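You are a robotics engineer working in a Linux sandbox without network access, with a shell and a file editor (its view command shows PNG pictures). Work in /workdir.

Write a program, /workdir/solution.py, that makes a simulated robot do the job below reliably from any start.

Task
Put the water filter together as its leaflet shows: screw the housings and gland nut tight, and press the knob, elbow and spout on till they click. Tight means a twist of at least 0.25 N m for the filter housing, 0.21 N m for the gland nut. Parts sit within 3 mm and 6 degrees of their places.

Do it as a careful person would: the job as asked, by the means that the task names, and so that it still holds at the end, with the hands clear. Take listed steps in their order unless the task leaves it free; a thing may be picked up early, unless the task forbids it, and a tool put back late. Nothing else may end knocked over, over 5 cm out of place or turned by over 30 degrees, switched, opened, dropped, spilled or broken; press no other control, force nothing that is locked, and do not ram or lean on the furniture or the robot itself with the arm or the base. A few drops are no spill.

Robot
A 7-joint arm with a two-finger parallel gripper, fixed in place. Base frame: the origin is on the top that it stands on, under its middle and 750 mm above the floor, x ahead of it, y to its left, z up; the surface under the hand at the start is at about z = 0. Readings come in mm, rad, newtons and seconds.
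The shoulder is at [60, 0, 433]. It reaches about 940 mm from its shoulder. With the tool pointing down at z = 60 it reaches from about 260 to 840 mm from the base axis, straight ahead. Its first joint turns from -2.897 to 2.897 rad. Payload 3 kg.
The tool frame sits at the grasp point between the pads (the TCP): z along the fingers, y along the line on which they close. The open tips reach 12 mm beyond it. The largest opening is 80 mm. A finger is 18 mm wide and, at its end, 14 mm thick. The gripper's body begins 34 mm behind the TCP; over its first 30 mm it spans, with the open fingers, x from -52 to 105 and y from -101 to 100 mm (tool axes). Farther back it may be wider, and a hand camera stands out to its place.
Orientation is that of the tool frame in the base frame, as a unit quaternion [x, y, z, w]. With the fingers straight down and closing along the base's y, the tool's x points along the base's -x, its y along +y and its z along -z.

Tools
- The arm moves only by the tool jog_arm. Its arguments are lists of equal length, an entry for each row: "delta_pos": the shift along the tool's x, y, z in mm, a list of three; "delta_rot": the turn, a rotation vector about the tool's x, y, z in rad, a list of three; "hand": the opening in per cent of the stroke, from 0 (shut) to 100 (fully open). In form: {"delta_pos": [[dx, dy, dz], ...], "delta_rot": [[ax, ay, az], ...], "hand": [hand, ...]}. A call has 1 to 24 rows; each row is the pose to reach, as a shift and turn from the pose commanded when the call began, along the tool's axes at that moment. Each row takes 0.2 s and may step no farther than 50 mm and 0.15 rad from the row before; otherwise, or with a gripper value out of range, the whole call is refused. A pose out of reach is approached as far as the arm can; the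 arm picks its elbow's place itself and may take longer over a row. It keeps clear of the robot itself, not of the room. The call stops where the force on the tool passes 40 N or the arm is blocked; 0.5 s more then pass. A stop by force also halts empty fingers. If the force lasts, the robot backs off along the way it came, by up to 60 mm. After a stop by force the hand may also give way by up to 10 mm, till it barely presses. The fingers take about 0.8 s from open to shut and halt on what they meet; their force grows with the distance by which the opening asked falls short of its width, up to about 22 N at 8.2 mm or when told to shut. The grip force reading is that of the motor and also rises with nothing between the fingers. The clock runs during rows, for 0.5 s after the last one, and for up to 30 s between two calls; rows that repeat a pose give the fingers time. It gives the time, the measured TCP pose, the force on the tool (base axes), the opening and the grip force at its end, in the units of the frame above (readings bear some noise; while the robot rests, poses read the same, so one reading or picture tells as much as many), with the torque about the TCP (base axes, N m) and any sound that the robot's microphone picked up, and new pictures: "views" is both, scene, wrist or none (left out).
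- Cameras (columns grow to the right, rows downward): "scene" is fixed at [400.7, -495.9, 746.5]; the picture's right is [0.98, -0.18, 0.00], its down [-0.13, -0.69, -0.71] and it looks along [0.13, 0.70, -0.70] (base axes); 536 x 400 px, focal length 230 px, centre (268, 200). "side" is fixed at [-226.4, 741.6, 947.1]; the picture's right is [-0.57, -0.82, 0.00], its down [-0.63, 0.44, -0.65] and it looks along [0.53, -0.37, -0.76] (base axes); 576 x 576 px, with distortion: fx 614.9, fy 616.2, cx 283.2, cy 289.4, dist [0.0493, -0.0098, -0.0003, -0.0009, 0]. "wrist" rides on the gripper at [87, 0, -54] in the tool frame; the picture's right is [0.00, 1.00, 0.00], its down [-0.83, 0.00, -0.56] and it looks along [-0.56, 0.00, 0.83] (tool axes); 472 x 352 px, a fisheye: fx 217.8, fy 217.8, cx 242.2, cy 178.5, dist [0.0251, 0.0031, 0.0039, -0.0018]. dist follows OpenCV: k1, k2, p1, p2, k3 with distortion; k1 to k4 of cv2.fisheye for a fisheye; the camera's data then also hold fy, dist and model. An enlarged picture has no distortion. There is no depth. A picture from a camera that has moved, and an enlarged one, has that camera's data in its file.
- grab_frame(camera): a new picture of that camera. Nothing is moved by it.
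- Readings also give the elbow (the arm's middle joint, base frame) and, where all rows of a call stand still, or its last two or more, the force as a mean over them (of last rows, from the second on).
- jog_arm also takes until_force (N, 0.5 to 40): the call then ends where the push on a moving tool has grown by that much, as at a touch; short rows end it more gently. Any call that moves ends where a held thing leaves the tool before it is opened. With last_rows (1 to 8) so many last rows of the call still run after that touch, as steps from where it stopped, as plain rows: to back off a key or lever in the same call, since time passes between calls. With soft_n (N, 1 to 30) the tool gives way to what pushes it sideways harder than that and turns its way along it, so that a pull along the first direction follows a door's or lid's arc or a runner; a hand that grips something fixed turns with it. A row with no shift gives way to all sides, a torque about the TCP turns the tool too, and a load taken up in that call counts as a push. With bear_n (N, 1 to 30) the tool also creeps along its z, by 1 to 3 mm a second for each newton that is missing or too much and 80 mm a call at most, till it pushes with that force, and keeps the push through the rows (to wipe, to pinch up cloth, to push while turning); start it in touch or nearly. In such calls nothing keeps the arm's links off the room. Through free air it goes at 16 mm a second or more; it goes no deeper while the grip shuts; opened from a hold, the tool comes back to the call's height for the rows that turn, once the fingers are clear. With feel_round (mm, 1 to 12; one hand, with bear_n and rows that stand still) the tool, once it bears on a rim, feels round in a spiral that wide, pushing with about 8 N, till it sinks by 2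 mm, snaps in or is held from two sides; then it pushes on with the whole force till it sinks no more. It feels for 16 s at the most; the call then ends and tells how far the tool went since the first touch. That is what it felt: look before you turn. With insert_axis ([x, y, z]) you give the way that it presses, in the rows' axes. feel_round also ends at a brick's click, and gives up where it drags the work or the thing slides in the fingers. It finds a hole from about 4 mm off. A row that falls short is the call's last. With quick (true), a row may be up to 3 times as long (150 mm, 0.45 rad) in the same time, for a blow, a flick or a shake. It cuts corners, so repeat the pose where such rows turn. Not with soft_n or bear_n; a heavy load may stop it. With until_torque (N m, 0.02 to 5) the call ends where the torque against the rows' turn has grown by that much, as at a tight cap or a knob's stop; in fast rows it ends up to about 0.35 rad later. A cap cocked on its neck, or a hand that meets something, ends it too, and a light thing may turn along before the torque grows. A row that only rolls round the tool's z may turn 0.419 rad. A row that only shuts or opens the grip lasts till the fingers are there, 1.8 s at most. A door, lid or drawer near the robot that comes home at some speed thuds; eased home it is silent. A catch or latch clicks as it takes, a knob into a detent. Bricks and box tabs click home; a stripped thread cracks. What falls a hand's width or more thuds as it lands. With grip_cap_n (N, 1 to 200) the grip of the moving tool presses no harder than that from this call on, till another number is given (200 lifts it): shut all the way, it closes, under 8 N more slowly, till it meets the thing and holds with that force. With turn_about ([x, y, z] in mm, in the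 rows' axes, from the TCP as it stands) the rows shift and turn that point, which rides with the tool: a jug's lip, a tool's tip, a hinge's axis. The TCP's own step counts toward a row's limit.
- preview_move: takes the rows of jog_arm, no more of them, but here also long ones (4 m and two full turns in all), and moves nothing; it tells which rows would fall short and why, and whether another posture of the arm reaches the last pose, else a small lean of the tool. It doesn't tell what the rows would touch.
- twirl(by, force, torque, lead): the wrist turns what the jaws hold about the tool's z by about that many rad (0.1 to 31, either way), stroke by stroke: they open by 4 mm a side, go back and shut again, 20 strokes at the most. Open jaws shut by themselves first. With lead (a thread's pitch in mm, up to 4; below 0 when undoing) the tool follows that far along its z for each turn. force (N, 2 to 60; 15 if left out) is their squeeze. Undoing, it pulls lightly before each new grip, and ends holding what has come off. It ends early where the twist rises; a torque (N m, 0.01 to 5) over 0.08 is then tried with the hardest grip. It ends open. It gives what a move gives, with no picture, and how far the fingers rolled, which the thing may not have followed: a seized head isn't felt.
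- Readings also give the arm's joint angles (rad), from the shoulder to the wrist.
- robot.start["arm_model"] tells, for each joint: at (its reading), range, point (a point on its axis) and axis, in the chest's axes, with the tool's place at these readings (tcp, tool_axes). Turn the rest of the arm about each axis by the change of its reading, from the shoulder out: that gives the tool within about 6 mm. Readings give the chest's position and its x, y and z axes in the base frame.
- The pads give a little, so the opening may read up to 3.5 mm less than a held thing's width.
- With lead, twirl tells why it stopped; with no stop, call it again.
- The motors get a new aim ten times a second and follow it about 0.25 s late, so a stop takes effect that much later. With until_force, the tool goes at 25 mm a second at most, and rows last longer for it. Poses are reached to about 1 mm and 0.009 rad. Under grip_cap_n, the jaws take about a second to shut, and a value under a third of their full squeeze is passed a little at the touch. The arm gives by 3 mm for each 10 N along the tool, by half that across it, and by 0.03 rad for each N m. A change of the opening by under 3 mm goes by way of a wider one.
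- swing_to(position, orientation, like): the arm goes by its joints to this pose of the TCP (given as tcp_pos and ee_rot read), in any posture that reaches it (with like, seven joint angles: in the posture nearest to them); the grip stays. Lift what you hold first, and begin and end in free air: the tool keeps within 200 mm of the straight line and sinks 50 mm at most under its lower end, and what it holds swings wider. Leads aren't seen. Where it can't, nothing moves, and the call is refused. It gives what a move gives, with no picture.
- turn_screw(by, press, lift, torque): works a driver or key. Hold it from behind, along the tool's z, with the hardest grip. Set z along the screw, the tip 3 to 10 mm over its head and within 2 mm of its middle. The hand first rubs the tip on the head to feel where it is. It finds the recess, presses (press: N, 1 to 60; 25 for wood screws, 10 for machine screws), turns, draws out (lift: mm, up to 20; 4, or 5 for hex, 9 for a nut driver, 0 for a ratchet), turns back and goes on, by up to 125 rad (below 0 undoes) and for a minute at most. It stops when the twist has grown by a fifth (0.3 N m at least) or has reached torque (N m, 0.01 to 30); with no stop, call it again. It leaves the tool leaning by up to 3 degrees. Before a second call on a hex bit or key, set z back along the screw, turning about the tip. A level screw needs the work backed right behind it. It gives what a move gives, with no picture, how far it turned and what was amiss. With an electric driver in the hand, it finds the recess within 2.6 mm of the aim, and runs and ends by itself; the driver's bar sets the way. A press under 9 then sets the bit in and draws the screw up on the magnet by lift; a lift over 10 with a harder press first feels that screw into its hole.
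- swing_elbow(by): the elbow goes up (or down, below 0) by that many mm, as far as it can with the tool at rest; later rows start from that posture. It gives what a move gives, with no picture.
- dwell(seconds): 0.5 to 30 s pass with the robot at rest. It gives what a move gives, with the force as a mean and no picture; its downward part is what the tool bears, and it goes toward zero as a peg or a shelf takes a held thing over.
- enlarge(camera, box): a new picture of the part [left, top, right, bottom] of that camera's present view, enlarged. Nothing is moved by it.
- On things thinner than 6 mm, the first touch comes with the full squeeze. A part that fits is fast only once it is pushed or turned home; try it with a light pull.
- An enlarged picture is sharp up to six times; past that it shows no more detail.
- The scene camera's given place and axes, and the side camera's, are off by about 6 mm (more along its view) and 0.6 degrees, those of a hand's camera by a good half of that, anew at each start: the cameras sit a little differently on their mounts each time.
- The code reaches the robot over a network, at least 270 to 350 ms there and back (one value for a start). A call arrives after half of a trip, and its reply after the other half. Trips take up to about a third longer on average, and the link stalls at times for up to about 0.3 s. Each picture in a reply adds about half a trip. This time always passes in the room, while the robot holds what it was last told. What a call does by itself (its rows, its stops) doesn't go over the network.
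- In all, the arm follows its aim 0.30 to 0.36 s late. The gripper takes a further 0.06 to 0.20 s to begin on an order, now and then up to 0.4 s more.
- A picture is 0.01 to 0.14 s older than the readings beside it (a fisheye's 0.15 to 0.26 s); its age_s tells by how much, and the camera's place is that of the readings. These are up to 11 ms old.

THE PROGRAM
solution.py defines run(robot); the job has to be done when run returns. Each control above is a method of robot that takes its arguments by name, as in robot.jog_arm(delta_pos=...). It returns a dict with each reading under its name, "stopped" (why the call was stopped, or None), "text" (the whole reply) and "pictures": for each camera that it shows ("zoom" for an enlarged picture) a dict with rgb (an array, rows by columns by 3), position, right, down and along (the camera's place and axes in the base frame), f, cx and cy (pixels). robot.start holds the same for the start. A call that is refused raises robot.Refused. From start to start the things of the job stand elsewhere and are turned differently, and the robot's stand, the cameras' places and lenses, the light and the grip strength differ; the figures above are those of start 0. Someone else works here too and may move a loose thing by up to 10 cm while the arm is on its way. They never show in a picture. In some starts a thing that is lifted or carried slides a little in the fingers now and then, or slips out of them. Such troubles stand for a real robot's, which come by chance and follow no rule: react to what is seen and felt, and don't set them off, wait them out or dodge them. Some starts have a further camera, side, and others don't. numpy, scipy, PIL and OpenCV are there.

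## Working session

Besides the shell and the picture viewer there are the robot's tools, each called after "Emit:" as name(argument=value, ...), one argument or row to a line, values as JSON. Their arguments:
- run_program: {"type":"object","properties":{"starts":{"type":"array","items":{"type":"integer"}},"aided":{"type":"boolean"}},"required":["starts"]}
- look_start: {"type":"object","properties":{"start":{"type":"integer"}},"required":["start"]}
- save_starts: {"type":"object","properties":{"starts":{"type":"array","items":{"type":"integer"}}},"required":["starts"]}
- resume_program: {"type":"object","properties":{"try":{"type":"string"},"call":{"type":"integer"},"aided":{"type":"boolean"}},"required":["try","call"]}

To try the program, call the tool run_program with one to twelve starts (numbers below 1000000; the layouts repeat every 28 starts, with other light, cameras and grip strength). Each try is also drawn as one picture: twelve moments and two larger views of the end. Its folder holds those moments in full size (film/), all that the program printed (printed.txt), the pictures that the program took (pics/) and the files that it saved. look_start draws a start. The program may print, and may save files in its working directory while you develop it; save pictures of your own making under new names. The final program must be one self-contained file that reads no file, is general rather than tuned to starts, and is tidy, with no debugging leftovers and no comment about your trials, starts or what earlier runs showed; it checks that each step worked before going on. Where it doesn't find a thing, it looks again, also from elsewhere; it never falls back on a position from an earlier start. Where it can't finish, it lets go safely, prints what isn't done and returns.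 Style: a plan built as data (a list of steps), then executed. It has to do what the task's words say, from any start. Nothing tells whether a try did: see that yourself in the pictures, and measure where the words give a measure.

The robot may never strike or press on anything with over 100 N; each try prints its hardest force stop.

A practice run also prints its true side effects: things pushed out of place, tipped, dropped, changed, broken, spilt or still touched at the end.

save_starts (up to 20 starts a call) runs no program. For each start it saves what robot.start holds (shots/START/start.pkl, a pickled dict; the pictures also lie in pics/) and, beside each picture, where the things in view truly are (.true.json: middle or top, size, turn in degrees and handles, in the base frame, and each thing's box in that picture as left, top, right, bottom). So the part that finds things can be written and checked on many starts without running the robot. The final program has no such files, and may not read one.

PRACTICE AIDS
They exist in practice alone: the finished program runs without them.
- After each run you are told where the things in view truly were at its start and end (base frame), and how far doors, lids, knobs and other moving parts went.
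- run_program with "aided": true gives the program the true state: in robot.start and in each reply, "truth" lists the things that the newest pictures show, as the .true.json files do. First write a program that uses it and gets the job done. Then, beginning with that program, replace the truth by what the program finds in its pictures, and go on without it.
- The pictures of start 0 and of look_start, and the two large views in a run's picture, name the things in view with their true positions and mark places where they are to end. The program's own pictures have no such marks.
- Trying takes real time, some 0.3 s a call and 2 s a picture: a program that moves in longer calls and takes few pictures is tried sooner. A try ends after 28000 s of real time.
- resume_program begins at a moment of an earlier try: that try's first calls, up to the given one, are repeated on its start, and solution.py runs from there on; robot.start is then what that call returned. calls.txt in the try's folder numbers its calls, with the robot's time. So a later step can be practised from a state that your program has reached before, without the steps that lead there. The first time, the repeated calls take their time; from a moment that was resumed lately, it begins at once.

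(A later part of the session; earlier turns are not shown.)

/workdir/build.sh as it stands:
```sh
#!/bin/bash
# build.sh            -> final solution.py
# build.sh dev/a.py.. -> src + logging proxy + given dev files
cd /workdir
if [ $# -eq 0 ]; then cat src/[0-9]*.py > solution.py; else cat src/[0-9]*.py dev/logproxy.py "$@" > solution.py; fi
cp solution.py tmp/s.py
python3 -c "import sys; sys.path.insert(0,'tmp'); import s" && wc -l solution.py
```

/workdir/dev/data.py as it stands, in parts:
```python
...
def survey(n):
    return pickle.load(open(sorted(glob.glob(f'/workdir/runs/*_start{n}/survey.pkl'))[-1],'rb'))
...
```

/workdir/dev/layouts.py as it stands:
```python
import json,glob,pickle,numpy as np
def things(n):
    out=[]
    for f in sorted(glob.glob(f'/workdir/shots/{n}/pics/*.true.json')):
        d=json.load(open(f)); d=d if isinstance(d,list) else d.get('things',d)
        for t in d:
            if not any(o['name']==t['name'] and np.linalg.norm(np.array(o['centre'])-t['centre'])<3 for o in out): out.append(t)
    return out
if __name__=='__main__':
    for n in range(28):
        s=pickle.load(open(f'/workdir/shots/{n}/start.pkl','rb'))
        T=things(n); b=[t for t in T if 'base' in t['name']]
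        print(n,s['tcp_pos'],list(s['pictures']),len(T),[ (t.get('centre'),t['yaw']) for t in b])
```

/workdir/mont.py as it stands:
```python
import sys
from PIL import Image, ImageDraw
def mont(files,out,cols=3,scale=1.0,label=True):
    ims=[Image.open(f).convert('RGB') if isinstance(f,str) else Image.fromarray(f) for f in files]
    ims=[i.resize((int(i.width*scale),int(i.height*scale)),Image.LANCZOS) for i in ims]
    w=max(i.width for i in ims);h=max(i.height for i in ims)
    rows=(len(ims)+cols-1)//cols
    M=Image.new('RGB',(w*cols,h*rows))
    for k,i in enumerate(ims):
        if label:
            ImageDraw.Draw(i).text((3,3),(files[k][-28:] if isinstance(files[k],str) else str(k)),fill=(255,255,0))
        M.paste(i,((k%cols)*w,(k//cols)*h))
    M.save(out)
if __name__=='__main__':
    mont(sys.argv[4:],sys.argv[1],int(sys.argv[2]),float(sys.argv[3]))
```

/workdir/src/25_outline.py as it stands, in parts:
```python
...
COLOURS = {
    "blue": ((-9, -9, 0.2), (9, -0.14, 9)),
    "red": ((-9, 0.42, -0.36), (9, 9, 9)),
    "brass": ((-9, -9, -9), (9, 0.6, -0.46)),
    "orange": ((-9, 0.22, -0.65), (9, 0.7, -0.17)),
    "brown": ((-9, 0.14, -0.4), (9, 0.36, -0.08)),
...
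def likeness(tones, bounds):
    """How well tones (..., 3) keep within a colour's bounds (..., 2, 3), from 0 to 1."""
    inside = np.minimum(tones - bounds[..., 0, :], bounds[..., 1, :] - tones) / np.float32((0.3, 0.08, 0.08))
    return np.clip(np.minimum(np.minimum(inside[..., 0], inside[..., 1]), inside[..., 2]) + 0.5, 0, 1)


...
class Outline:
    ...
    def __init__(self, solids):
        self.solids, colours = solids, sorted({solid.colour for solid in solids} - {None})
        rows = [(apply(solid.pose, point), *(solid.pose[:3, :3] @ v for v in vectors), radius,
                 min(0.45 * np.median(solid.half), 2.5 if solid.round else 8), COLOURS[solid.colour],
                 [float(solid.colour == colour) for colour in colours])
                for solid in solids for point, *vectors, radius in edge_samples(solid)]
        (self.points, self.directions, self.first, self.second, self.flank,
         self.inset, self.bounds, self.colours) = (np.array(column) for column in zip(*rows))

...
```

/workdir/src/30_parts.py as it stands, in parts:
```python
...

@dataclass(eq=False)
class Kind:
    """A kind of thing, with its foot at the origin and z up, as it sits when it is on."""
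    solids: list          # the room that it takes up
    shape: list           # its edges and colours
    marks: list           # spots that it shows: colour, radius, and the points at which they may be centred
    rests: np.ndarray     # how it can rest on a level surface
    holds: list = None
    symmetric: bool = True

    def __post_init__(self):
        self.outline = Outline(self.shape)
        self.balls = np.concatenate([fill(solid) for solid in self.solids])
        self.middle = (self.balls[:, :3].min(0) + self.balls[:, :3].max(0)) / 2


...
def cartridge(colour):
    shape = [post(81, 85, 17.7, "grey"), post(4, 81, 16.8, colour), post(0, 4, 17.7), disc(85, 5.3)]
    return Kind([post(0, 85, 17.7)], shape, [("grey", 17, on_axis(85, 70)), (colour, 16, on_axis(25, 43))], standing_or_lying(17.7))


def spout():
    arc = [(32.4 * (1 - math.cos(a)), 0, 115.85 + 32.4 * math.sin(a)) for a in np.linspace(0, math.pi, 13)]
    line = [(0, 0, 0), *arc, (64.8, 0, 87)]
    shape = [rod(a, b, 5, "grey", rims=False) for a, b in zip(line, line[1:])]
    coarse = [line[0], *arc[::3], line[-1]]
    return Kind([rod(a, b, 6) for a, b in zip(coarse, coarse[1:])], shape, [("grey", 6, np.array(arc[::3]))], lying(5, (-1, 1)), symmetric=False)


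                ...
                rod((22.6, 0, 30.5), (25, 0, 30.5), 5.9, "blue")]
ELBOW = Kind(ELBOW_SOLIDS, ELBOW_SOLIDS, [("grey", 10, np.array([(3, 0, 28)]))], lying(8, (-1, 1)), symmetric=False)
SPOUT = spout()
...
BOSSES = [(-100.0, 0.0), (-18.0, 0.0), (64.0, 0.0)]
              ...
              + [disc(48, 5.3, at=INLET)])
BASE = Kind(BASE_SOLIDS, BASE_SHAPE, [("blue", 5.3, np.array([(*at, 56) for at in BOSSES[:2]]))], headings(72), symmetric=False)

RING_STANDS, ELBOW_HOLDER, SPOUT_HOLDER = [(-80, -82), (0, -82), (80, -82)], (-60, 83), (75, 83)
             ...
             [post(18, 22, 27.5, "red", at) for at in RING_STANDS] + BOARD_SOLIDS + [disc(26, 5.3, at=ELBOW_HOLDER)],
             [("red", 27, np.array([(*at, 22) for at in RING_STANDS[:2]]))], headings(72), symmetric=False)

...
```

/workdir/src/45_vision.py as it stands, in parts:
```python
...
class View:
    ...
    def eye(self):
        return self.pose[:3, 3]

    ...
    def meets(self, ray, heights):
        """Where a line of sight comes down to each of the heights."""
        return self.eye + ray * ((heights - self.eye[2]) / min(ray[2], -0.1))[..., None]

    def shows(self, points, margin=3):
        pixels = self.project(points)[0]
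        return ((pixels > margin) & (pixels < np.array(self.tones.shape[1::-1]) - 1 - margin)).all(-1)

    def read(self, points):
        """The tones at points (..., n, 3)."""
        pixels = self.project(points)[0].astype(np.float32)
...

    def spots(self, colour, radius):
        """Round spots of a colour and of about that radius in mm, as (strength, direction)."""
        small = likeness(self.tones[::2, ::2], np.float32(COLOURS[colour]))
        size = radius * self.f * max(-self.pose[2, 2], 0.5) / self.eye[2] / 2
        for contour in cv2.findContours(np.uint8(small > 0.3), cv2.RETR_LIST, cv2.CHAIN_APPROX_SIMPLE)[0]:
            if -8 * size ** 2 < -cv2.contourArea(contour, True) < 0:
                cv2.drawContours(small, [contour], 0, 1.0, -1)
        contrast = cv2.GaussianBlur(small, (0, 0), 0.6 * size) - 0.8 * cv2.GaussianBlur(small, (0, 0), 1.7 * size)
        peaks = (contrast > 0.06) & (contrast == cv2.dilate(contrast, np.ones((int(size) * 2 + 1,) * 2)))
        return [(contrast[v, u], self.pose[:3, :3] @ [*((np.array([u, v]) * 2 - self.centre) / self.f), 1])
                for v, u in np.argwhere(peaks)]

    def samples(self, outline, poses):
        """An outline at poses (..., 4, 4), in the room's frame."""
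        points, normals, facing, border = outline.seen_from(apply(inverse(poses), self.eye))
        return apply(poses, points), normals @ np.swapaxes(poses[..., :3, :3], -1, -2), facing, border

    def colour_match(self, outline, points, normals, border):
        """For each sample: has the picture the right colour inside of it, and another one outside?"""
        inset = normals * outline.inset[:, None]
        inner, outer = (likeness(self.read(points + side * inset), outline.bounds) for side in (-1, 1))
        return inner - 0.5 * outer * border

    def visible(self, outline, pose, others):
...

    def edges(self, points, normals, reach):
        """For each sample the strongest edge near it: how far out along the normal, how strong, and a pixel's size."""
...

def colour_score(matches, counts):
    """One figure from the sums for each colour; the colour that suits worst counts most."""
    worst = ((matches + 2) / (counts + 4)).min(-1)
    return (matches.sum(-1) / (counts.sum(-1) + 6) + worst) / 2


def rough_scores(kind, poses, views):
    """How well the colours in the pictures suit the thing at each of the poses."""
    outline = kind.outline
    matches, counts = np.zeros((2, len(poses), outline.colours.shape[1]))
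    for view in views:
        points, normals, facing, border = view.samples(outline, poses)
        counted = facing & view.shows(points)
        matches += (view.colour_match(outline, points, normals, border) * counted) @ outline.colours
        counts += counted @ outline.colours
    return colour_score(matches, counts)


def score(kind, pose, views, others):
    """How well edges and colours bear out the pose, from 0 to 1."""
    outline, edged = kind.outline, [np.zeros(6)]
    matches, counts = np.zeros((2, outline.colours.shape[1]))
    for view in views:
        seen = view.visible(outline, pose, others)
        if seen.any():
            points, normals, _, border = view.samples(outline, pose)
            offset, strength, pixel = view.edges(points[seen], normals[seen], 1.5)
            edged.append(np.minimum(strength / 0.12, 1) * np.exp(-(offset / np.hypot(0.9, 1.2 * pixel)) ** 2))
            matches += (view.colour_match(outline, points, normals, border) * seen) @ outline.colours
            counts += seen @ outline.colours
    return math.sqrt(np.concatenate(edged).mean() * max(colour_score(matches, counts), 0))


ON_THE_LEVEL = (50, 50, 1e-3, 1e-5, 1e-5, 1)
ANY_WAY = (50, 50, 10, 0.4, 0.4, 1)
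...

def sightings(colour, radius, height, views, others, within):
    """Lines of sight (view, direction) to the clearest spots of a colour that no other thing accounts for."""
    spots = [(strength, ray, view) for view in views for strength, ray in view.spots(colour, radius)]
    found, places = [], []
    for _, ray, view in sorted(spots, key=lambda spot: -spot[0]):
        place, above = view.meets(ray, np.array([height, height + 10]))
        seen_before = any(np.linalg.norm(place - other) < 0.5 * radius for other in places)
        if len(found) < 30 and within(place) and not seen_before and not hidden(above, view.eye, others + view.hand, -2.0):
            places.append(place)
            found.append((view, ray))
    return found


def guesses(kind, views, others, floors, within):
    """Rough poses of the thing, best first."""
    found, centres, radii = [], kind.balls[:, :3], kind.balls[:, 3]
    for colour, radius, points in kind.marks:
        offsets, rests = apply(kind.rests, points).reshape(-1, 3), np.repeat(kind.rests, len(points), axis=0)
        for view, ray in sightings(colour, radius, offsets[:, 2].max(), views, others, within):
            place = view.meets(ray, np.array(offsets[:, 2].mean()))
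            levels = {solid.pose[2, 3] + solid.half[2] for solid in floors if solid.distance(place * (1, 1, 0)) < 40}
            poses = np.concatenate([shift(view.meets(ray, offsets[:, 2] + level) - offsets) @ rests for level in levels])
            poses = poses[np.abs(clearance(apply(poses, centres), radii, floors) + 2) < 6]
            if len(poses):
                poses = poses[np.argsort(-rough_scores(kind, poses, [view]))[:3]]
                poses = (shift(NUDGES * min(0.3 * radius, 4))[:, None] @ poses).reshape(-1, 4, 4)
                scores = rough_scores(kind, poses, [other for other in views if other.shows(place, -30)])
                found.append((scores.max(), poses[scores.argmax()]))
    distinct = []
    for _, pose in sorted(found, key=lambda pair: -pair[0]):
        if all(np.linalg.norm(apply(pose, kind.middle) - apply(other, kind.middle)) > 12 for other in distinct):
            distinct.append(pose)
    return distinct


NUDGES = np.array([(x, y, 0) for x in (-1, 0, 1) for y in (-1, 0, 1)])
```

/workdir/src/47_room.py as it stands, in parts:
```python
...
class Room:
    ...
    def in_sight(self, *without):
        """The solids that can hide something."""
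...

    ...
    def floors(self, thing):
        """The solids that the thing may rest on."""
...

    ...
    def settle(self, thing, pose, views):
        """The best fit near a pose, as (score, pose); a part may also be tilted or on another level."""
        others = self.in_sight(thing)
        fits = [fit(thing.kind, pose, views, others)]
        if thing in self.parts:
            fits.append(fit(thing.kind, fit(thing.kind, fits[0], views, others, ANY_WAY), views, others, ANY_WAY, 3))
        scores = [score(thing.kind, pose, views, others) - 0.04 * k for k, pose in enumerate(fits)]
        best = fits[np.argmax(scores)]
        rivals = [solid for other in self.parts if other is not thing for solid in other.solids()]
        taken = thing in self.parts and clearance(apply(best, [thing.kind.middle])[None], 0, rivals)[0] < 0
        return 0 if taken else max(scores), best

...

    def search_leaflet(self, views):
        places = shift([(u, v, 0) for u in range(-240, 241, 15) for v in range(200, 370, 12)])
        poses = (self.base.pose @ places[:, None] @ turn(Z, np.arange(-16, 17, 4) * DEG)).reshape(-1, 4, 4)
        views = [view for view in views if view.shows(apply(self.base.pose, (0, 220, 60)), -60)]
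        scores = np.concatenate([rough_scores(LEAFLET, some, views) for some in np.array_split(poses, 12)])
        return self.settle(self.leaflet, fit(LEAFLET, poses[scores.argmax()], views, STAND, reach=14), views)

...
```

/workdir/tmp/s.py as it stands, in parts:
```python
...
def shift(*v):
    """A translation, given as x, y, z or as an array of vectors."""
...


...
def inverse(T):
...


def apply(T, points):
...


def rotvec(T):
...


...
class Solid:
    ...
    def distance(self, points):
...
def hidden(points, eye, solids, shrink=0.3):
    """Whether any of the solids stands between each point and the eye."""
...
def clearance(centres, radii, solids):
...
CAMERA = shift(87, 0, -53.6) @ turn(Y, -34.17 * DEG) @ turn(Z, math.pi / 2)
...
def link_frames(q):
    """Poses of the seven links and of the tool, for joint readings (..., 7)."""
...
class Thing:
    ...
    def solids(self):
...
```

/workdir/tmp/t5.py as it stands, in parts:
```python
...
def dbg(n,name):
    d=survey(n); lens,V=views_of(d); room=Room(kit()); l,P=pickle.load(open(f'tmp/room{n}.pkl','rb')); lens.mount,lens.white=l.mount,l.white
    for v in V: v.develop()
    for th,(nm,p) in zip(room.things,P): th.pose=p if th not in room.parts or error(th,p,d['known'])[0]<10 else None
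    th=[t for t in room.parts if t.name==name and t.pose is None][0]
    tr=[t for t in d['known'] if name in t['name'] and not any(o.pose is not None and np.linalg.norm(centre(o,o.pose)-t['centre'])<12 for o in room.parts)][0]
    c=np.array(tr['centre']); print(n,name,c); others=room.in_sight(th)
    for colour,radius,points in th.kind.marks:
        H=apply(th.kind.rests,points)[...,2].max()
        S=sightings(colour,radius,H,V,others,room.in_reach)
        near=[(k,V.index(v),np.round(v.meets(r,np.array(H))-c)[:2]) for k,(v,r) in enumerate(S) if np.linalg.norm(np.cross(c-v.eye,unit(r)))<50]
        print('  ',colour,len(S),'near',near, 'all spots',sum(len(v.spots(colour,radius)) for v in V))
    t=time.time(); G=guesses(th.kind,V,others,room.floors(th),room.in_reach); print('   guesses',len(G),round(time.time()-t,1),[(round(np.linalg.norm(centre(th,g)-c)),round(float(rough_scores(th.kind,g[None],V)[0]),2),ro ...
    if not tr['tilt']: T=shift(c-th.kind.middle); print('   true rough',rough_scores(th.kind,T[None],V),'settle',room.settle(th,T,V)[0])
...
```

```bash
cd /workdir && python3 - <<'EOF'
p='src/45_vision.py'; s=open(p).read()
i=s.index('def colour_score('); j=s.index('ON_THE_LEVEL =')
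s=s[:i]+'''def rough_scores(kind, poses, views):
    """How well the colours in the pictures suit the thing at each of the poses."""
    outline, total, count = kind.outline, np.zeros(len(poses)), 8.0
    for view in views:
        points, normals, facing, border = view.samples(outline, poses)
        counted = facing & outline.coloured & view.shows(points)
        total += (view.colour_match(outline, points, normals, border, 8) * counted).sum(-1)
        count += counted.sum(-1)
    return total / count


def score(kind, pose, views, others):
    """How well edges and colours bear out the pose, from 0 to 1."""
    outline, edged, matched = kind.outline, [np.zeros(6)], [np.zeros(3)]
    for view in views:
        seen = view.visible(outline, pose, others)
        if seen.any():
            points, normals, _, border = view.samples(outline, pose)
            offset, strength, pixel = view.edges(points[seen], normals[seen], 1.5)
            edged.append(np.minimum(strength / 0.12, 1) * np.exp(-(offset / np.hypot(0.9, 1.2 * pixel)) ** 2))
            matched.append(view.colour_match(outline, points, normals, border, 2.5)[seen & outline.coloured])
    return math.sqrt(np.concatenate(edged).mean() * max(np.concatenate(matched).mean(), 0))


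'''+s[j:]
s=s.replace('''def colour_match(self, outline, points, normals, border):''','''def colour_match(self, outline, points, normals, border, depth):''')
s=s.replace("inset = normals * outline.inset[:, None]","inset = normals * np.minimum(outline.inset, depth)[:, None]")
i=s.index('    def spots('); j=s.index('    def samples(')
s=s[:i]+'''    def spots(self, colour, radius):
        """Round spots of a colour and of about that radius in mm, as (strength, share of wood around, direction)."""
        small, wood = (likeness(self.tones[::2, ::2], np.float32(COLOURS[name])) for name in (colour, "wood"))
        size = radius * self.f * max(-self.pose[2, 2], 0.5) / self.eye[2] / 2
        for contour in cv2.findContours(np.uint8(small > 0.3), cv2.RETR_LIST, cv2.CHAIN_APPROX_SIMPLE)[0]:
            if 0 < cv2.contourArea(contour, True) < 8 * size ** 2:
                cv2.drawContours(small, [contour], 0, 1.0, -1)
        contrast = cv2.GaussianBlur(small, (0, 0), 0.6 * size) - cv2.GaussianBlur(small, (0, 0), 1.7 * size)
        peaks = (contrast > 0.06) & (contrast == cv2.dilate(contrast, np.ones((int(size) * 2 + 1,) * 2)))
        wood = cv2.blur(wood, (int(size) * 4 + 15,) * 2)
        return [(contrast[v, u], wood[v, u], self.pose[:3, :3] @ [*((np.array([u, v]) * 2 - self.centre) / self.f), 1])
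                for v, u in np.argwhere(peaks)]

'''+s[j:]
i=s.index('def sightings('); j=s.index('NUDGES =')
s=s[:i]+'''def sightings(colour, radius, height, views, others, within):
    """The clearest spots of a colour that no other thing accounts for, as (view, direction, weight)."""
    spots = [(strength, min(0.5 + wood, 1), ray, view) for view in views for strength, wood, ray in view.spots(colour, radius)]
    found, places = [], []
    for _, weight, ray, view in sorted(spots, key=lambda spot: -spot[0] * spot[1] ** 2):
        place, above = view.meets(ray, np.array([height, height + 10]))
        if len(found) < 24 and within(place) and all(np.linalg.norm(place - other) > 0.4 * radius for other in places):
            places.append(place)
            if not hidden(above, view.eye, others + view.hand, -2.0):
                found.append((view, ray, weight))
    return found


def guesses(kind, views, others, floors, within):
    """Rough poses of the thing, best first."""
    found, centres, radii = [], kind.balls[:, :3], kind.balls[:, 3]
    for colour, radius, points in kind.marks:
        offsets, rests = apply(kind.rests, points).reshape(-1, 3), np.repeat(kind.rests, len(points), axis=0)
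        for view, ray, weight in sightings(colour, radius, offsets[:, 2].max(), views, others, within):
            place = view.meets(ray, np.array(offsets[:, 2].mean()))
            levels = {solid.pose[2, 3] + solid.half[2] for solid in floors if solid.distance(place * (1, 1, 0)) < 40}
            poses = np.concatenate([shift(view.meets(ray, offsets[:, 2] + level) - offsets) @ rests for level in levels])
            poses = poses[np.abs(clearance(apply(poses, centres), radii, floors) + 2) < 6]
            if len(poses):
                poses = poses[np.argsort(-rough_scores(kind, poses, [view]))[:3]]
                poses = (shift(NUDGES * min(0.3 * radius, 4))[:, None] @ poses).reshape(-1, 4, 4)
                scores = rough_scores(kind, poses, [other for other in views if other.shows(place, -30)])
                found.append((weight * scores.max(), poses[scores.argmax()]))
    distinct = []
    for _, pose in sorted(found, key=lambda pair: -pair[0]):
        if all(np.linalg.norm(apply(pose, kind.middle) - apply(other, kind.middle)) > 12 for other in distinct):
            distinct.append(pose)
    return distinct


'''+s[j:]
open(p,'w').write(s)

p='src/25_outline.py'; s=open(p).read()
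s=s.replace('''COLOURS[solid.colour],
                 [float(solid.colour == colour) for colour in colours])''','''COLOURS[solid.colour], solid.colour is not None)''')
s=s.replace('''        self.solids, colours = solids, sorted({solid.colour for solid in solids} - {None})
''','''        self.solids = solids
''').replace("self.bounds, self.colours)","self.bounds, self.coloured)")
s=s.replace("min(0.45 * np.median(solid.half), 2.5 if solid.round else 8)","0.45 * np.median(solid.half)")
s=s.replace('''    "grey":''','''    "wood": ((-9, 0, -0.5), (9, 0.36, -0.11)),
    "grey":''')
open(p,'w').write(s)

p='src/47_room.py'; s=open(p).read()
i=s.index('        best = fits'); j=s.index('    def search_leaflet')
s=s[:i]+'''        return max(scores), fits[np.argmax(scores)]

    def taken(self, thing, pose):
        """Whether another part is where the thing would be."""
        rivals = [solid for other in self.parts if other is not thing for solid in other.solids()]
        return thing in self.parts and clearance(apply(pose, [thing.kind.middle])[None], 0, rivals)[0] < 0

    def search(self, thing, views, within=None):
        """The most likely place of a thing in the pictures, as (score, pose)."""
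        poses = guesses(thing.kind, views, self.in_sight(thing), self.floors(thing), within or self.in_reach)
        fits = [self.settle(thing, pose, views) for pose in [pose for pose in poses if not self.taken(thing, pose)][:5]]
        return max((pair for pair in fits if not self.taken(thing, pair[1])), key=lambda pair: pair[0], default=(0, None))

'''+s[j:]
open(p,'w').write(s)
EOF
./build.sh; export OMP_NUM_THREADS=1 OPENBLAS_NUM_THREADS=1; python3 tmp/t.py 0 1 2 3 4 5 > tmp/o1 2>&1 & python3 tmp/t.py 6 7 8 9 10 11 > tmp/o2 2>&1; wait; cat tmp/o1 tmp/o2 | grep -v yaw
```

```text
946 solution.py
   leaf .57 7 board .66 rin .75/5 rin .77/4 rin .76/4 hou .69/8 hou .68/8 hou .35/121! ora .83/7 bla .55/255! whi .74/6 spo .62/5 kno .78/5 spi .71/7 elb .69/7 nut .78/3  14s
   leaf .22 195 board .58 rin .79/15! rin .84/15! rin .81/15! hou .30/106! hou .30/177! hou .25/173! ora .67/14! bla .47/425! whi .47/260! spo .56/11! kno .45/550! spi .63/10! elb .57/292! nut .61/429!  14s
   leaf .37 400 board .67 rin .75/5 rin .77/5 rin .76/4 hou .55/5 hou .25/43! hou .23/83! ora .67/4 bla .61/3 whi .63/4 spo .54/3 kno .73/4 spi .68/4 elb .65/5 nut .59/1124!  15s
   leaf .54 4 board .46 rin .57/7 rin .58/7 rin .54/7 hou .55/7 hou .51/81! hou .36/23! ora .59/459! bla .78/6 whi .59/6 spo .37/6 kno .50/8! spi .65/9! elb .56/9! nut .68/7  14s
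   leaf .51 840 board .36 rin .53/9! rin .69/9! rin .31/14! hou .52/8! hou .52/8 hou .21/399! ora .56/8! bla .53/8! whi .53/7 spo .29/24! kno .26/648! spi .55/10! elb .47/1080! nut .56/985!  15s
   leaf .28 667 board .52 rin .73/6 rin .73/6 rin .77/5 hou .60/8 hou .32/53! hou .24/39! ora .36/420! bla .42/716! whi .35/726! spo .51/2 kno .69/6 spi .63/7 elb .31/663! nut .69/9!  18s
   leaf .44 263 board .45 rin .56/10! rin .58/11! rin .63/5 hou .58/12! hou .51/8! hou .50/8 ora .50/11! bla .43/7 whi .49/13! spo .49/8 kno .59/10! spi .62/7 elb .55/5 nut .55/882!  15s
   leaf .29 91 board .64 rin .77/6 rin .77/7 rin .77/8 hou .58/6 hou .55/9! hou .37/281! ora .74/6 bla .68/6 whi .71/7 spo .55/6 kno .67/9! spi .75/5 elb .67/9! nut .74/9!  16s
   leaf .28 346 board .70 rin .81/2 rin .83/3 rin .83/3 hou .60/2 hou .50/11! hou .26/62! ora .80/6 bla .78/3 whi .72/4 spo .56/3 kno .76/5 spi .76/4 elb .71/2 nut .78/3  16s
   leaf .53 584 board .38 rin .51/8! rin .57/9! rin .47/9! hou .56/8! hou .54/7 hou .54/9! ora .34/238! bla .47/516! whi .36/602! spo .17/345! kno .31/470! spi .55/9! elb .42/1153! nut .48/158!  17s
   leaf .42 292 board .56 rin .74/7 rin .74/7 rin .78/8! hou .65/9! hou .35/24! hou .28/77! ora .77/6 bla .76/6 whi .58/537! spo .55/10! kno .75/8 spi .76/7 elb .61/10! nut .74/8!  17s
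   leaf .34 249 board .54 rin .76/7 rin .77/9! rin .80/9! hou .23/47! hou .23/206! hou .22/248! ora .79/8! bla .78/7 whi .69/7 spo .53/13! kno .52/358! spi .68/9! elb .70/12! nut .75/9!  18s
```

```bash
cd /workdir && cat tmp/o1 tmp/o2 | grep yaw
```

```text
0 (284.4,424.4,0.0) yaw -103.3 tilt 0 0.30 0.35 [0.97 1.   0.98] [ 1.88 -2.05  2.61] [-1.23  6.63 -2.44]
1 (541.6,462.5,-0.0) yaw 143.4 tilt 0 0.28 0.30 [0.98 1.   0.95] [ 2.07  3.12 -2.21] [-4.46  7.37 -2.64]
2 (524.1,-343.1,-0.0) yaw -36.6 tilt 0 0.23 0.31 [1.09 1.   0.86] [ 0.46  0.1  -1.95] [ 2.57  0.96 -0.7 ]
3 (627.3,-229.9,-0.0) yaw 166.1 tilt 0 0.24 0.24 [0.98 1.   0.99] [-1.22  1.76 -1.61] [-3.7  -2.18  2.09]
4 (-136.6,-491.9,-0.0) yaw -155.1 tilt 0 0.19 0.20 [0.98 1.   1.02] [ 0.93 -1.25 -7.38] [ 2.78  2.29 -1.35]
5 (281.2,17.6,-0.0) yaw -0.5 tilt 0 0.19 0.20 [1.01 1.   0.84] [ 0.45 -1.41 -4.67] [ 1.38  2.06 -0.4 ]
6 (375.1,-338.4,-0.0) yaw -115.4 tilt 0 0.27 0.33 [1.08 1.   0.88] [-1.42 -1.69  5.4 ] [0.41 0.46 3.16]
7 (269.0,-55.2,-0.0) yaw -109.9 tilt 0 0.18 0.19 [0.96 1.   1.02] [ 0.39  1.49 -0.81] [-3.18  0.39 -0.73]
8 (400.6,209.0,0.0) yaw -0.0 tilt 0 0.23 0.24 [0.99 1.   0.99] [-1.4  -1.37  3.78] [-1.66  2.85  3.66]
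9 (301.8,-166.1,-0.0) yaw 110.5 tilt 0 0.19 0.16 [1.09 1.   0.82] [ 0.54 -0.83 -2.7 ] [ 0.84  2.81 -0.5 ]
10 (354.9,-246.9,0.0) yaw -39.9 tilt 0 0.24 0.25 [0.99 1.   0.99] [ 1.47 -3.43 -6.19] [ 6.93 -3.23 -3.88]
11 (315.1,-263.2,-0.0) yaw -44.3 tilt 0 0.22 0.24 [1.01 1.   0.96] [-0.95 -0.36 -9.69] [ 1.09 -2.59  1.33]
```

```bash
cd /workdir && python3 - <<'EOF'
p='src/30_parts.py'; s=open(p).read()
s=s.replace('''@dataclass(eq=False)
class Kind:''','''@dataclass
class Mark:
    """A round spot of colour that a thing shows, the points at which it may be centred, and what is around it."""
    colour: str
    radius: float
    points: list
    around: str = "wood"


@dataclass(eq=False)
class Kind:''').replace("    marks: list           # spots that it shows: colour, radius, and the points at which they may be centred","    marks: list")
import re
s=re.sub(r'\("(grey|red|blue|brass|chrome)", ([\d.]+), (on_axis|np\.array)',r'Mark("\1", \2, \3',s).replace("(colour, 16, on_axis","Mark(colour, 16, on_axis")
s=s.replace("np.array(arc[::3])","arc[::3]").replace("np.array([(3, 0, 28)])","[(3, 0, 28)]").replace("np.array([(*at, 56) for at in BOSSES[:2]])",'[(*at, 56) for at in BOSSES[:2]], "grey"').replace("np.array([(*at, 22) for at in RING_STANDS[:2]])","[(*at, 22) for at in RING_STANDS[:2]]")
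open(p,'w').write(s)
p='src/45_vision.py'; s=open(p).read()
s=s.replace('''def spots(self, colour, radius):
        """Round spots of a colour and of about that radius in mm, as (strength, share of wood around, direction)."""
        small, wood = (likeness(self.tones[::2, ::2], np.float32(COLOURS[name])) for name in (colour, "wood"))
        size = radius''','''def spots(self, mark):
        """Spots like the mark, as (strength, how well the surroundings suit, direction)."""
        small, around = (likeness(self.tones[::2, ::2], np.float32(COLOURS[name])) for name in (mark.colour, mark.around))
        size = mark.radius''').replace("wood = cv2.blur(wood, (int(size) * 4 + 15,) * 2)","around = np.minimum(0.5 + cv2.blur(around, (int(size) * 4 + 15,) * 2), 1)").replace("wood[v, u]","around[v, u]")
s=s.replace('''def sightings(colour, radius, height,''','''def sightings(mark, height,''').replace("The clearest spots of a colour that","The clearest spots like the mark that")
s=s.replace("[(strength, min(0.5 + wood, 1), ray, view) for view in views for strength, wood, ray in view.spots(colour, radius)]","[(*spot, view) for view in views for spot in view.spots(mark)]").replace("> 0.4 * radius","> 0.4 * mark.radius")
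s=s.replace("for colour, radius, points in kind.marks:","for mark in kind.marks:").replace("apply(kind.rests, points).reshape(-1, 3), np.repeat(kind.rests, len(points), axis=0)","apply(kind.rests, mark.points).reshape(-1, 3), np.repeat(kind.rests, len(mark.points), axis=0)").replace("sightings(colour, radius, offsets","sightings(mark, offsets").replace("min(0.3 * radius, 4)","min(0.3 * mark.radius, 4)")
open(p,'w').write(s)
s=open('tmp/t5.py').read()
s=s.replace("for colour,radius,points in th.kind.marks:","for m in th.kind.marks:").replace("rests,points","rests,m.points").replace("sightings(colour,radius,","sightings(m,").replace("(v,r) in","(v,r,w) in").replace("'  ',colour","'  ',m.colour").replace("v.spots(colour,radius)","v.spots(m)")
open('tmp/t5.py','w').write(s)
EOF
./build.sh; export OMP_NUM_THREADS=1 OPENBLAS_NUM_THREADS=1; python3 tmp/t.py 0 1 2 3 4 5 > tmp/o1 2>&1 & python3 tmp/t.py 6 7 8 9 10 11 > tmp/o2 2>&1; wait; cat tmp/o1 tmp/o2 | grep -v yaw
```

```text
955 solution.py
   leaf .66 1 board .74 rin .84/1 rin .85/1 rin .84/1 hou .69/1 hou .62/2 hou .33/90! ora .80/1 bla .83/2 whi .80/1 spo .61/0 kno .79/2 spi .82/2 elb .74/2 nut .80/1  16s
   leaf .65 3 board .73 rin .85/2 rin .84/2 rin .79/3 hou .62/2 hou .61/3 hou .60/1 ora .78/1 bla .79/1 whi .70/1 spo .51/1 kno .71/4 spi .73/2 elb .57/303! nut .78/4  15s
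   leaf .73 2 board .75 rin .85/1 rin .86/2 rin .86/2 hou .66/0 hou .64/3 hou .63/1 ora .82/1 bla .74/3 whi .76/1 spo .50/1 kno .78/2 spi .81/6 elb .69/2 nut .84/2  17s
   leaf .74 0 board .54 rin .62/5 rin .59/5 rin .56/5 hou .52/3 hou .50/104! hou .31/36! ora .60/453! bla .81/3 whi .61/6 spo .38/4 kno .59/4 spi .71/3 elb .62/5 nut .73/2  17s
   leaf .71 1 board .73 rin .84/1 rin .85/2 rin .87/2 hou .66/1 hou .62/2 hou .43/392! ora .81/1 bla .76/1 whi .80/1 spo .53/2 kno .80/2 spi .82/2 elb .75/3 nut .90/2  19s
   leaf .64 2 board .66 rin .77/4 rin .76/4 rin .78/4 hou .64/0 hou .60/5 hou .58/6 ora .77/4 bla .76/7 whi .79/5 spo .50/2 kno .68/3 spi .73/3 elb .61/5 nut .82/5  17s
   leaf .72 1 board .75 rin .85/2 rin .85/1 rin .85/2 hou .64/3 hou .64/1 hou .60/2 ora .83/1 bla .80/1 whi .82/1 spo .56/1 kno .76/1 spi .80/2 elb .71/1 nut .86/2  16s
   leaf .73 1 board .73 rin .82/2 rin .84/1 rin .84/1 hou .69/1 hou .61/4 hou .60/4 ora .82/1 bla .77/3 whi .78/1 spo .55/2 kno .70/4 spi .83/2 elb .72/7 nut .88/3  16s
   leaf .68 1 board .70 rin .79/1 rin .80/1 rin .84/1 hou .62/1 hou .60/4 hou .57/5 ora .77/5 bla .76/3 whi .76/1 spo .53/2 kno .73/3 spi .74/2 elb .71/0 nut .82/1  17s
   leaf .72 2 board .71 rin .83/0 rin .84/0 rin .83/1 hou .63/3 hou .61/1 hou .60/1 ora .82/1 bla .77/1 whi .79/1 spo .56/1 kno .80/2 spi .79/2 elb .70/0 nut .88/1  19s
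   leaf .71 3 board .65 rin .76/3 rin .78/3 rin .79/4 hou .63/7 hou .57/5 hou .22/99! ora .74/4 bla .71/5 whi .77/4 spo .51/4 kno .69/5 spi .77/3 elb .62/5 nut .76/3  18s
   leaf .70 1 board .68 rin .79/0 rin .79/1 rin .82/1 hou .63/1 hou .62/3 hou .60/3 ora .80/1 bla .78/1 whi .79/1 spo .50/2 kno .70/3 spi .69/2 elb .68/4 nut .74/1  18s
```

```bash
cd /workdir && python3 tmp/t5.py 0:housing 3:housing 4:housing 10:housing 3:orange 1:elbow 2>&1 | sed 's/array//g'
```

```text
0 housing [353. 683.  60.]
   blue 24 near [(2, 14, ([2., 3.])), (3, 16, ([-10., -11.])), (7, 16, ([-56., -55.])), (9, 14, ([ -3., -76.]))] all spots 53
   guesses 22 0.7 [(160, 0.6, 0), (113, 0.62, 0), (97, 0.53, 90), (108, 0.48, 90), (45, 0.34, 90), (94, 0.3, 90), (119, 0.29, 90), (838, 0.22, 90)]
   true rough [0.64] settle 0.7270002055386715
3 housing [ 643. -282.   60.]
   blue 24 near [(1, 8, ([1., 0.])), (7, 10, ([-23.,  81.]))] all spots 35
   guesses 22 0.7 [(207, 0.77, 90), (177, 0.63, 0), (99, 0.57, 90), (49, 0.36, 90), (51, 0.31, 90), (761, 0.25, 90), (706, 0.24, 90), (273, 0.26, 90)]
   true rough [0.56] settle 0.6035895853156573
4 housing [212. 128.  60.]
   blue 24 near [(2, 17, ([-1., -3.])), (8, 9, ([ 74., -75.])), (16, 15, ([32., 76.])), (17, 11, ([ 91., -22.]))] all spots 56
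   guesses 20 0.8 [(340, 0.72, 0), (434, 0.65, 0), (678, 0.29, 90), (674, 0.23, 90), (648, 0.23, 90), (41, 0.19, 90), (472, 0.24, 90), (483, 0.3, 90)]
   true rough [0.55] settle 0.6328608577800466
10 housing [220. 111.  60.]
   blue 24 near [(2, 13, ([5., 5.])), (3, 11, ([-5., -0.])), (5, 17, ([-3., 19.])), (9, 19, ([-66.,  78.])), (11, 9, ([ 75., -73.])), (13, 17, ([-20.,  98.])), (20, 15, ([32., 82.])), (21, 11, ([ 91., -17.])), (23, 13, ([74., 42.]))] all spots 54
   guesses 22 0.8 [(400, 0.71, 0), (377, 0.49, 0), (424, 0.39, 90), (350, 0.39, 0), (101, 0.31, 90), (42, 0.25, 90), (435, 0.24, 90), (41, 0.24, 90)]
   true rough [0.55] settle 0.5900200220150327
3 orange [ 508. -110.   43.]
   grey 24 near [(0, 6, ([ 4., -1.])), (20, 12, ([-11.,   2.]))] all spots 272
   orange 24 near [(0, 6, ([ -1., -14.])), (1, 12, ([-2., 21.])), (2, 11, ([ 4., 15.]))] all spots 99
   guesses 41 0.9 [(5, 0.54, 0), (453, 0.51, 90), (467, 0.51, 90), (464, 0.5, 90), (492, 0.45, 90), (454, 0.45, 90), (452, 0.44, 90), (362, 0.41, 90)]
   true rough [0.52] settle 0.5301264410016125
1 elbow [750. 148.  11.]
   grey 24 near [(0, 12, ([15.,  6.])), (1, 12, ([17., -6.]))] all spots 649
   guesses 22 0.4 [(973, 0.61, 90), (508, 0.59, 90), (305, 0.56, 90), (1041, 0.55, 90), (1088, 0.55, 90), (7, 0.55, 90), (1110, 0.55, 90), (328, 0.54, 90)]
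```

```bash
cd /workdir && python3 - <<'EOF'
p='src/45_vision.py'; s=open(p).read()
s=s.replace('''        counted = facing & outline.coloured & view.shows(points)
        total += (view.colour_match(outline, points, normals, border, 8) * counted).sum(-1)
        count += counted.sum(-1)
''','''        counted, shown = facing & outline.coloured, view.shows(points)
        total += (view.colour_match(outline, points, normals, border, 8) * counted * shown).sum(-1)
        count += (counted * np.where(shown, 1, 0.25)).sum(-1)
''')
s=s.replace('''                poses = poses[np.argsort(-rough_scores(kind, poses, [view]))[:3]]
''','''                showing = [other for other in views if other is view or other.shows(place, 10)]
                poses = poses[np.argsort(-rough_scores(kind, poses, showing[:1 if len(poses) > 300 else 4]))[:3]]
''').replace("[other for other in views if other.shows(place, -30)])","showing)")
s=s.replace("showing = [other for other in views if other is view or other.shows(place, 10)]","showing = [view] + [other for other in views if other is not view and other.shows(place, 10)]")
s=s.replace("showing[:1 if len(poses) > 300 else 4]","showing[:2]")
open(p,'w').write(s)
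p='src/47_room.py'; s=open(p).read()
s=s.replace("[:5]]","[:8]]")
open(p,'w').write(s)
EOF
./build.sh; export OMP_NUM_THREADS=1 OPENBLAS_NUM_THREADS=1; python3 tmp/t.py 0 1 2 3 4 5 > tmp/o1 2>&1 & python3 tmp/t.py 6 7 8 9 10 11 > tmp/o2 2>&1; wait; cat tmp/o1 tmp/o2 | grep -v yaw | grep -oE "[a-z]+ [.0-9]+/[0-9]+!|[0-9]+s$" | tr '\n' ' '
```

```text
956 solution.py
21s 20s 23s hou .49/384! ora .60/453! 20s 22s 24s 21s 22s 22s 22s 21s 25s 
```

```bash
cd /workdir && cat > tmp/t6.py <<'EOF'
import sys; sys.path.insert(0,'/workdir/dev')
from data import *
np.set_printoptions(precision=5)
for n in (0,3):
    d=survey(n); print(d['start']['ee_rot'],d['start']['joint angles'],{k:v for k,v in d['views'][0]['pic'].items() if k!='rgb'}, {k:v for k,v in d['start']['pictures']['wrist'].items() if k!='rgb'})
    np.set_printoptions(precision=2)
    for v in d['views']:
        if v['tag']=='inner': continue
        p=v['pic']; C=shift(p['position']); C[:3,:3]=np.array([p['right'],p['down'],p['along']]).T
        m=inverse(v['pose']@CAMERA)@C; k=inverse(v['pose'])@link_frames(v['joints'])[7]; print(v['tag'][:6],m[:3,3],rotvec(m)*1000,'world',C[:3,3]-(v['pose']@CAMERA)[:3,3],'fk',k[:3,3],rotvec(k)*1000)
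EOF
python3 tmp/t6.py | cut -c1-700
```

```text
[0.0, 1.0, 0.0, 0.0] [0.368, -0.173, 0.054, 2.412, 0.012, 0.901, 0.415] {'position': array([-233.5, -403. ,  549.8]), 'right': array([-0.8076,  0.5897, -0.001 ]), 'down': array([0.5723, 0.7842, 0.2398]), 'along': array([ 0.1423,  0.1931, -0.9708]), 'f': 370.0, 'cx': 236.3, 'cy': 426.8, 'age_s': 0.232} {'position': array([399.1, 192.3, 431.2]), 'right': array([-0.0008,  1.    , -0.0004]), 'down': array([0.8273, 0.0009, 0.5617]), 'along': array([ 0.5617,  0.0002, -0.8273]), 'f': 217.8, 'cx': 242.2, 'cy': 178.5, 'fy': 217.8, 'dist': array([ 0.0251,  0.0031,  0.0039, -0.0018]), 'model': 'fisheye', 'age_s': 0.222}
outer [ 0.37 -0.19  0.36] [-0.82  1.04  0.58] world [-0.35  0.14 -0.4 ] fk [-0.23 -0.27  0.44] [-0.93 -1.97 -1.37]
outer [0.35 0.25 0.01] [-0.36 -0.91 -0.51] world [-0.3   0.3   0.05] fk [-0.02 -0.31 -0.05] [-0.17 -0.06 -0.62]
outer [0.77 0.35 0.26] [-0.48  0.74  0.02] world [-0.85  0.17 -0.17] fk [ 0.28  0.34 -0.54] [-1.4   1.77  1.45]
valve  [0.89 0.3  0.15] [-0.43  0.78  0.24] world [-0.95  0.07 -0.07] fk [ 0.28  0.34 -0.54] [-1.4   1.77  1.45]
gland  [0.89 0.3  0.15] [-0.43  0.78  0.24] world [-0.95  0.07 -0.07] fk [ 0.28  0.34 -0.54] [-1.4   1.77  1.45]
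outer [0.94 0.34 0.53] [-0.57 -0.01 -0.16] world [-1.01 -0.28 -0.43] fk [ 0.58 -0.27 -0.44] [-2.01  1.78 -0.63]
outer [0.48 0.55 0.37] [-1.34 -0.38 -2.24] world [-0.76 -0.21 -0.22] fk [0.13 0.06 0.29] [-0.42 -0.   -2.52]
valve  [0.7  0.57 0.37] [-1.23 -0.62 -1.79] world [-0.86 -0.41 -0.22] fk [0.13 0.06 0.29] [-0.42 -0.   -2.52]
inlet  [0.7  0.57 0.37] [-1.23 -0.61 -1.83] world [-0.86 -0.41 -0.22] fk [0.13 0.06 0.29] [-0.42 -0.   -2.52]
outer [0.3  0.98 0.36] [-1.38 -0.95  0.27] world [-1.01 -0.37 -0.11] fk [-0.01 -0.28 -0.62] [-1.2   1.54  1.04]
outer [0.5  1.04 0.76] [-3.37 -1.36 -1.69] world [-0.78 -1.03 -0.49] fk [ 0.11 -0.17 -0.05] [ 0.67 -1.11 -0.11]
outer [0.17 0.99 0.4 ] [-0.54 -2.29 -1.65] world [-0.45 -0.97 -0.15] fk [ 0.16  0.53 -0.16] [0.35 0.93 0.11]
outer [-0.13  0.58  0.46] [-0.67 -0.84 -2.22] world [-0.22 -0.65 -0.3 ] fk [ 0.16 -0.14  0.08] [-1.19  0.69 -2.85]
outer [-0.07  0.36  0.43] [-1.02 -2.96 -0.63] world [ 0.07 -0.45 -0.33] fk [-0.06  0.5  -0.34] [-0.29  1.11  0.83]
[0.0, 1.0, 0.0, 0.0] [-1.555, -0.18, -0.002, 2.588, 0.0, 0.733, -1.557] {'position': array([-233.5, -403.2,  550. ]), 'right': array([-0.81,  0.59,  0.  ]), 'down': array([0.57, 0.78, 0.25]), 'along': array([ 0.14,  0.2 , -0.97]), 'f': 370.0, 'cx': 236.3, 'cy': 426.8, 'age_s': 0.22} {'position': array([ -21.6, -430.6,  374.8]), 'right': array([-0.,  1., -0.]), 'down': array([0.83, 0.  , 0.56]), 'along': array([ 0.56, -0.  , -0.83]), 'f': 217.8, 'cx': 242.2, 'cy': 178.5, 'fy': 217.8, 'dist': array([ 0.03,  0.  ,  0.  , -0.  ]), 'model': 'fisheye', 'age_s': 0.231}
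outer [0.29 0.32 0.18] [-0.28  0.47  0.28] world [-0.02  0.46 -0.1 ] fk [ 0.22 -0.15 -0.12] [ 1.15 -0.09 -0.77]
valve  [0.29 0.32 0.18] [-0.17  0.42  0.02] world [-0.02  0.46 -0.1 ] fk [ 0.22 -0.15 -0.12] [ 1.15 -0.09 -0.77]
outer [0.98 0.36 0.24] [-0.02 -1.51  0.16] world [-0.89  0.57 -0.15] fk [-0.22  0.5   0.34] [-1.   -1.01  2.1 ]
outer [0.58 0.93 0.12] [ 1.11 -2.4  -1.39] world [-0.81  0.74  0.12] fk [-0.04 -0.4   0.03] [ 2.    0.45 -0.8 ]
inlet  [0.8  0.89 0.11] [ 1.06 -2.38 -1.12] world [-1.01  0.64  0.12] fk [-0.04 -0.4   0.03] [ 2.    0.45 -0.8 ]
outer [0.47 0.88 0.55] [ 0.29 -2.27 -0.23] world [-1.01  0.42 -0.32] fk [ 0.1   0.32 -0.53] [-0.95  1.96 -1.41]
valve  [0.69 0.96 0.47] [ 0.41 -2.39  0.19] world [-1.21  0.32 -0.22] fk [ 0.1   0.32 -0.53] [-0.95  1.96 -1.41]
gland  [0.69 0.96 0.47] [ 0.41 -2.39  0.16] world [-1.21  0.32 -0.22] fk [ 0.1   0.32 -0.53] [-0.95  1.96 -1.41]
outer [ 0.38 -0.12  0.83] [-8.75 -3.88 -0.3 ] world [-0.21 -0.33 -0.84] fk [-0.25 -0.41  0.18] [ 1.03 -2.19 -0.01]
outer [-0.07  0.49  0.23] [ 0.68 -2.06 -1.15] world [-0.53  0.03 -0.11] fk [ 0.   -0.09 -0.18] [1.38 1.43 0.1 ]
outer [-0.34  0.17  0.25] [-2.33 -1.69  0.64] world [-0.37  0.18 -0.2 ] fk [ 0.32 -0.1  -0.11] [-0.4  -0.9   0.44]
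outer [-0.44  0.25  0.11] [-0.75 -1.99 -1.66] world [-0.51  0.02 -0.05] fk [-0.16  0.17 -0.23] [1.74 0.33 0.04]
outer [-0.51  0.24  0.52] [-0.86 -0.41 -0.86] world [-0.55 -0.29 -0.45] fk [-0.4   0.27  0.21] [-1.56 -0.23 -2.16]
outer [-0.19 -0.01 -0.16] [-1.4  -1.54 -0.51] world [-0.2  -0.01  0.15] fk [ 0.61 -0.19 -0.65] [-0.83  1.34  0.15]
```

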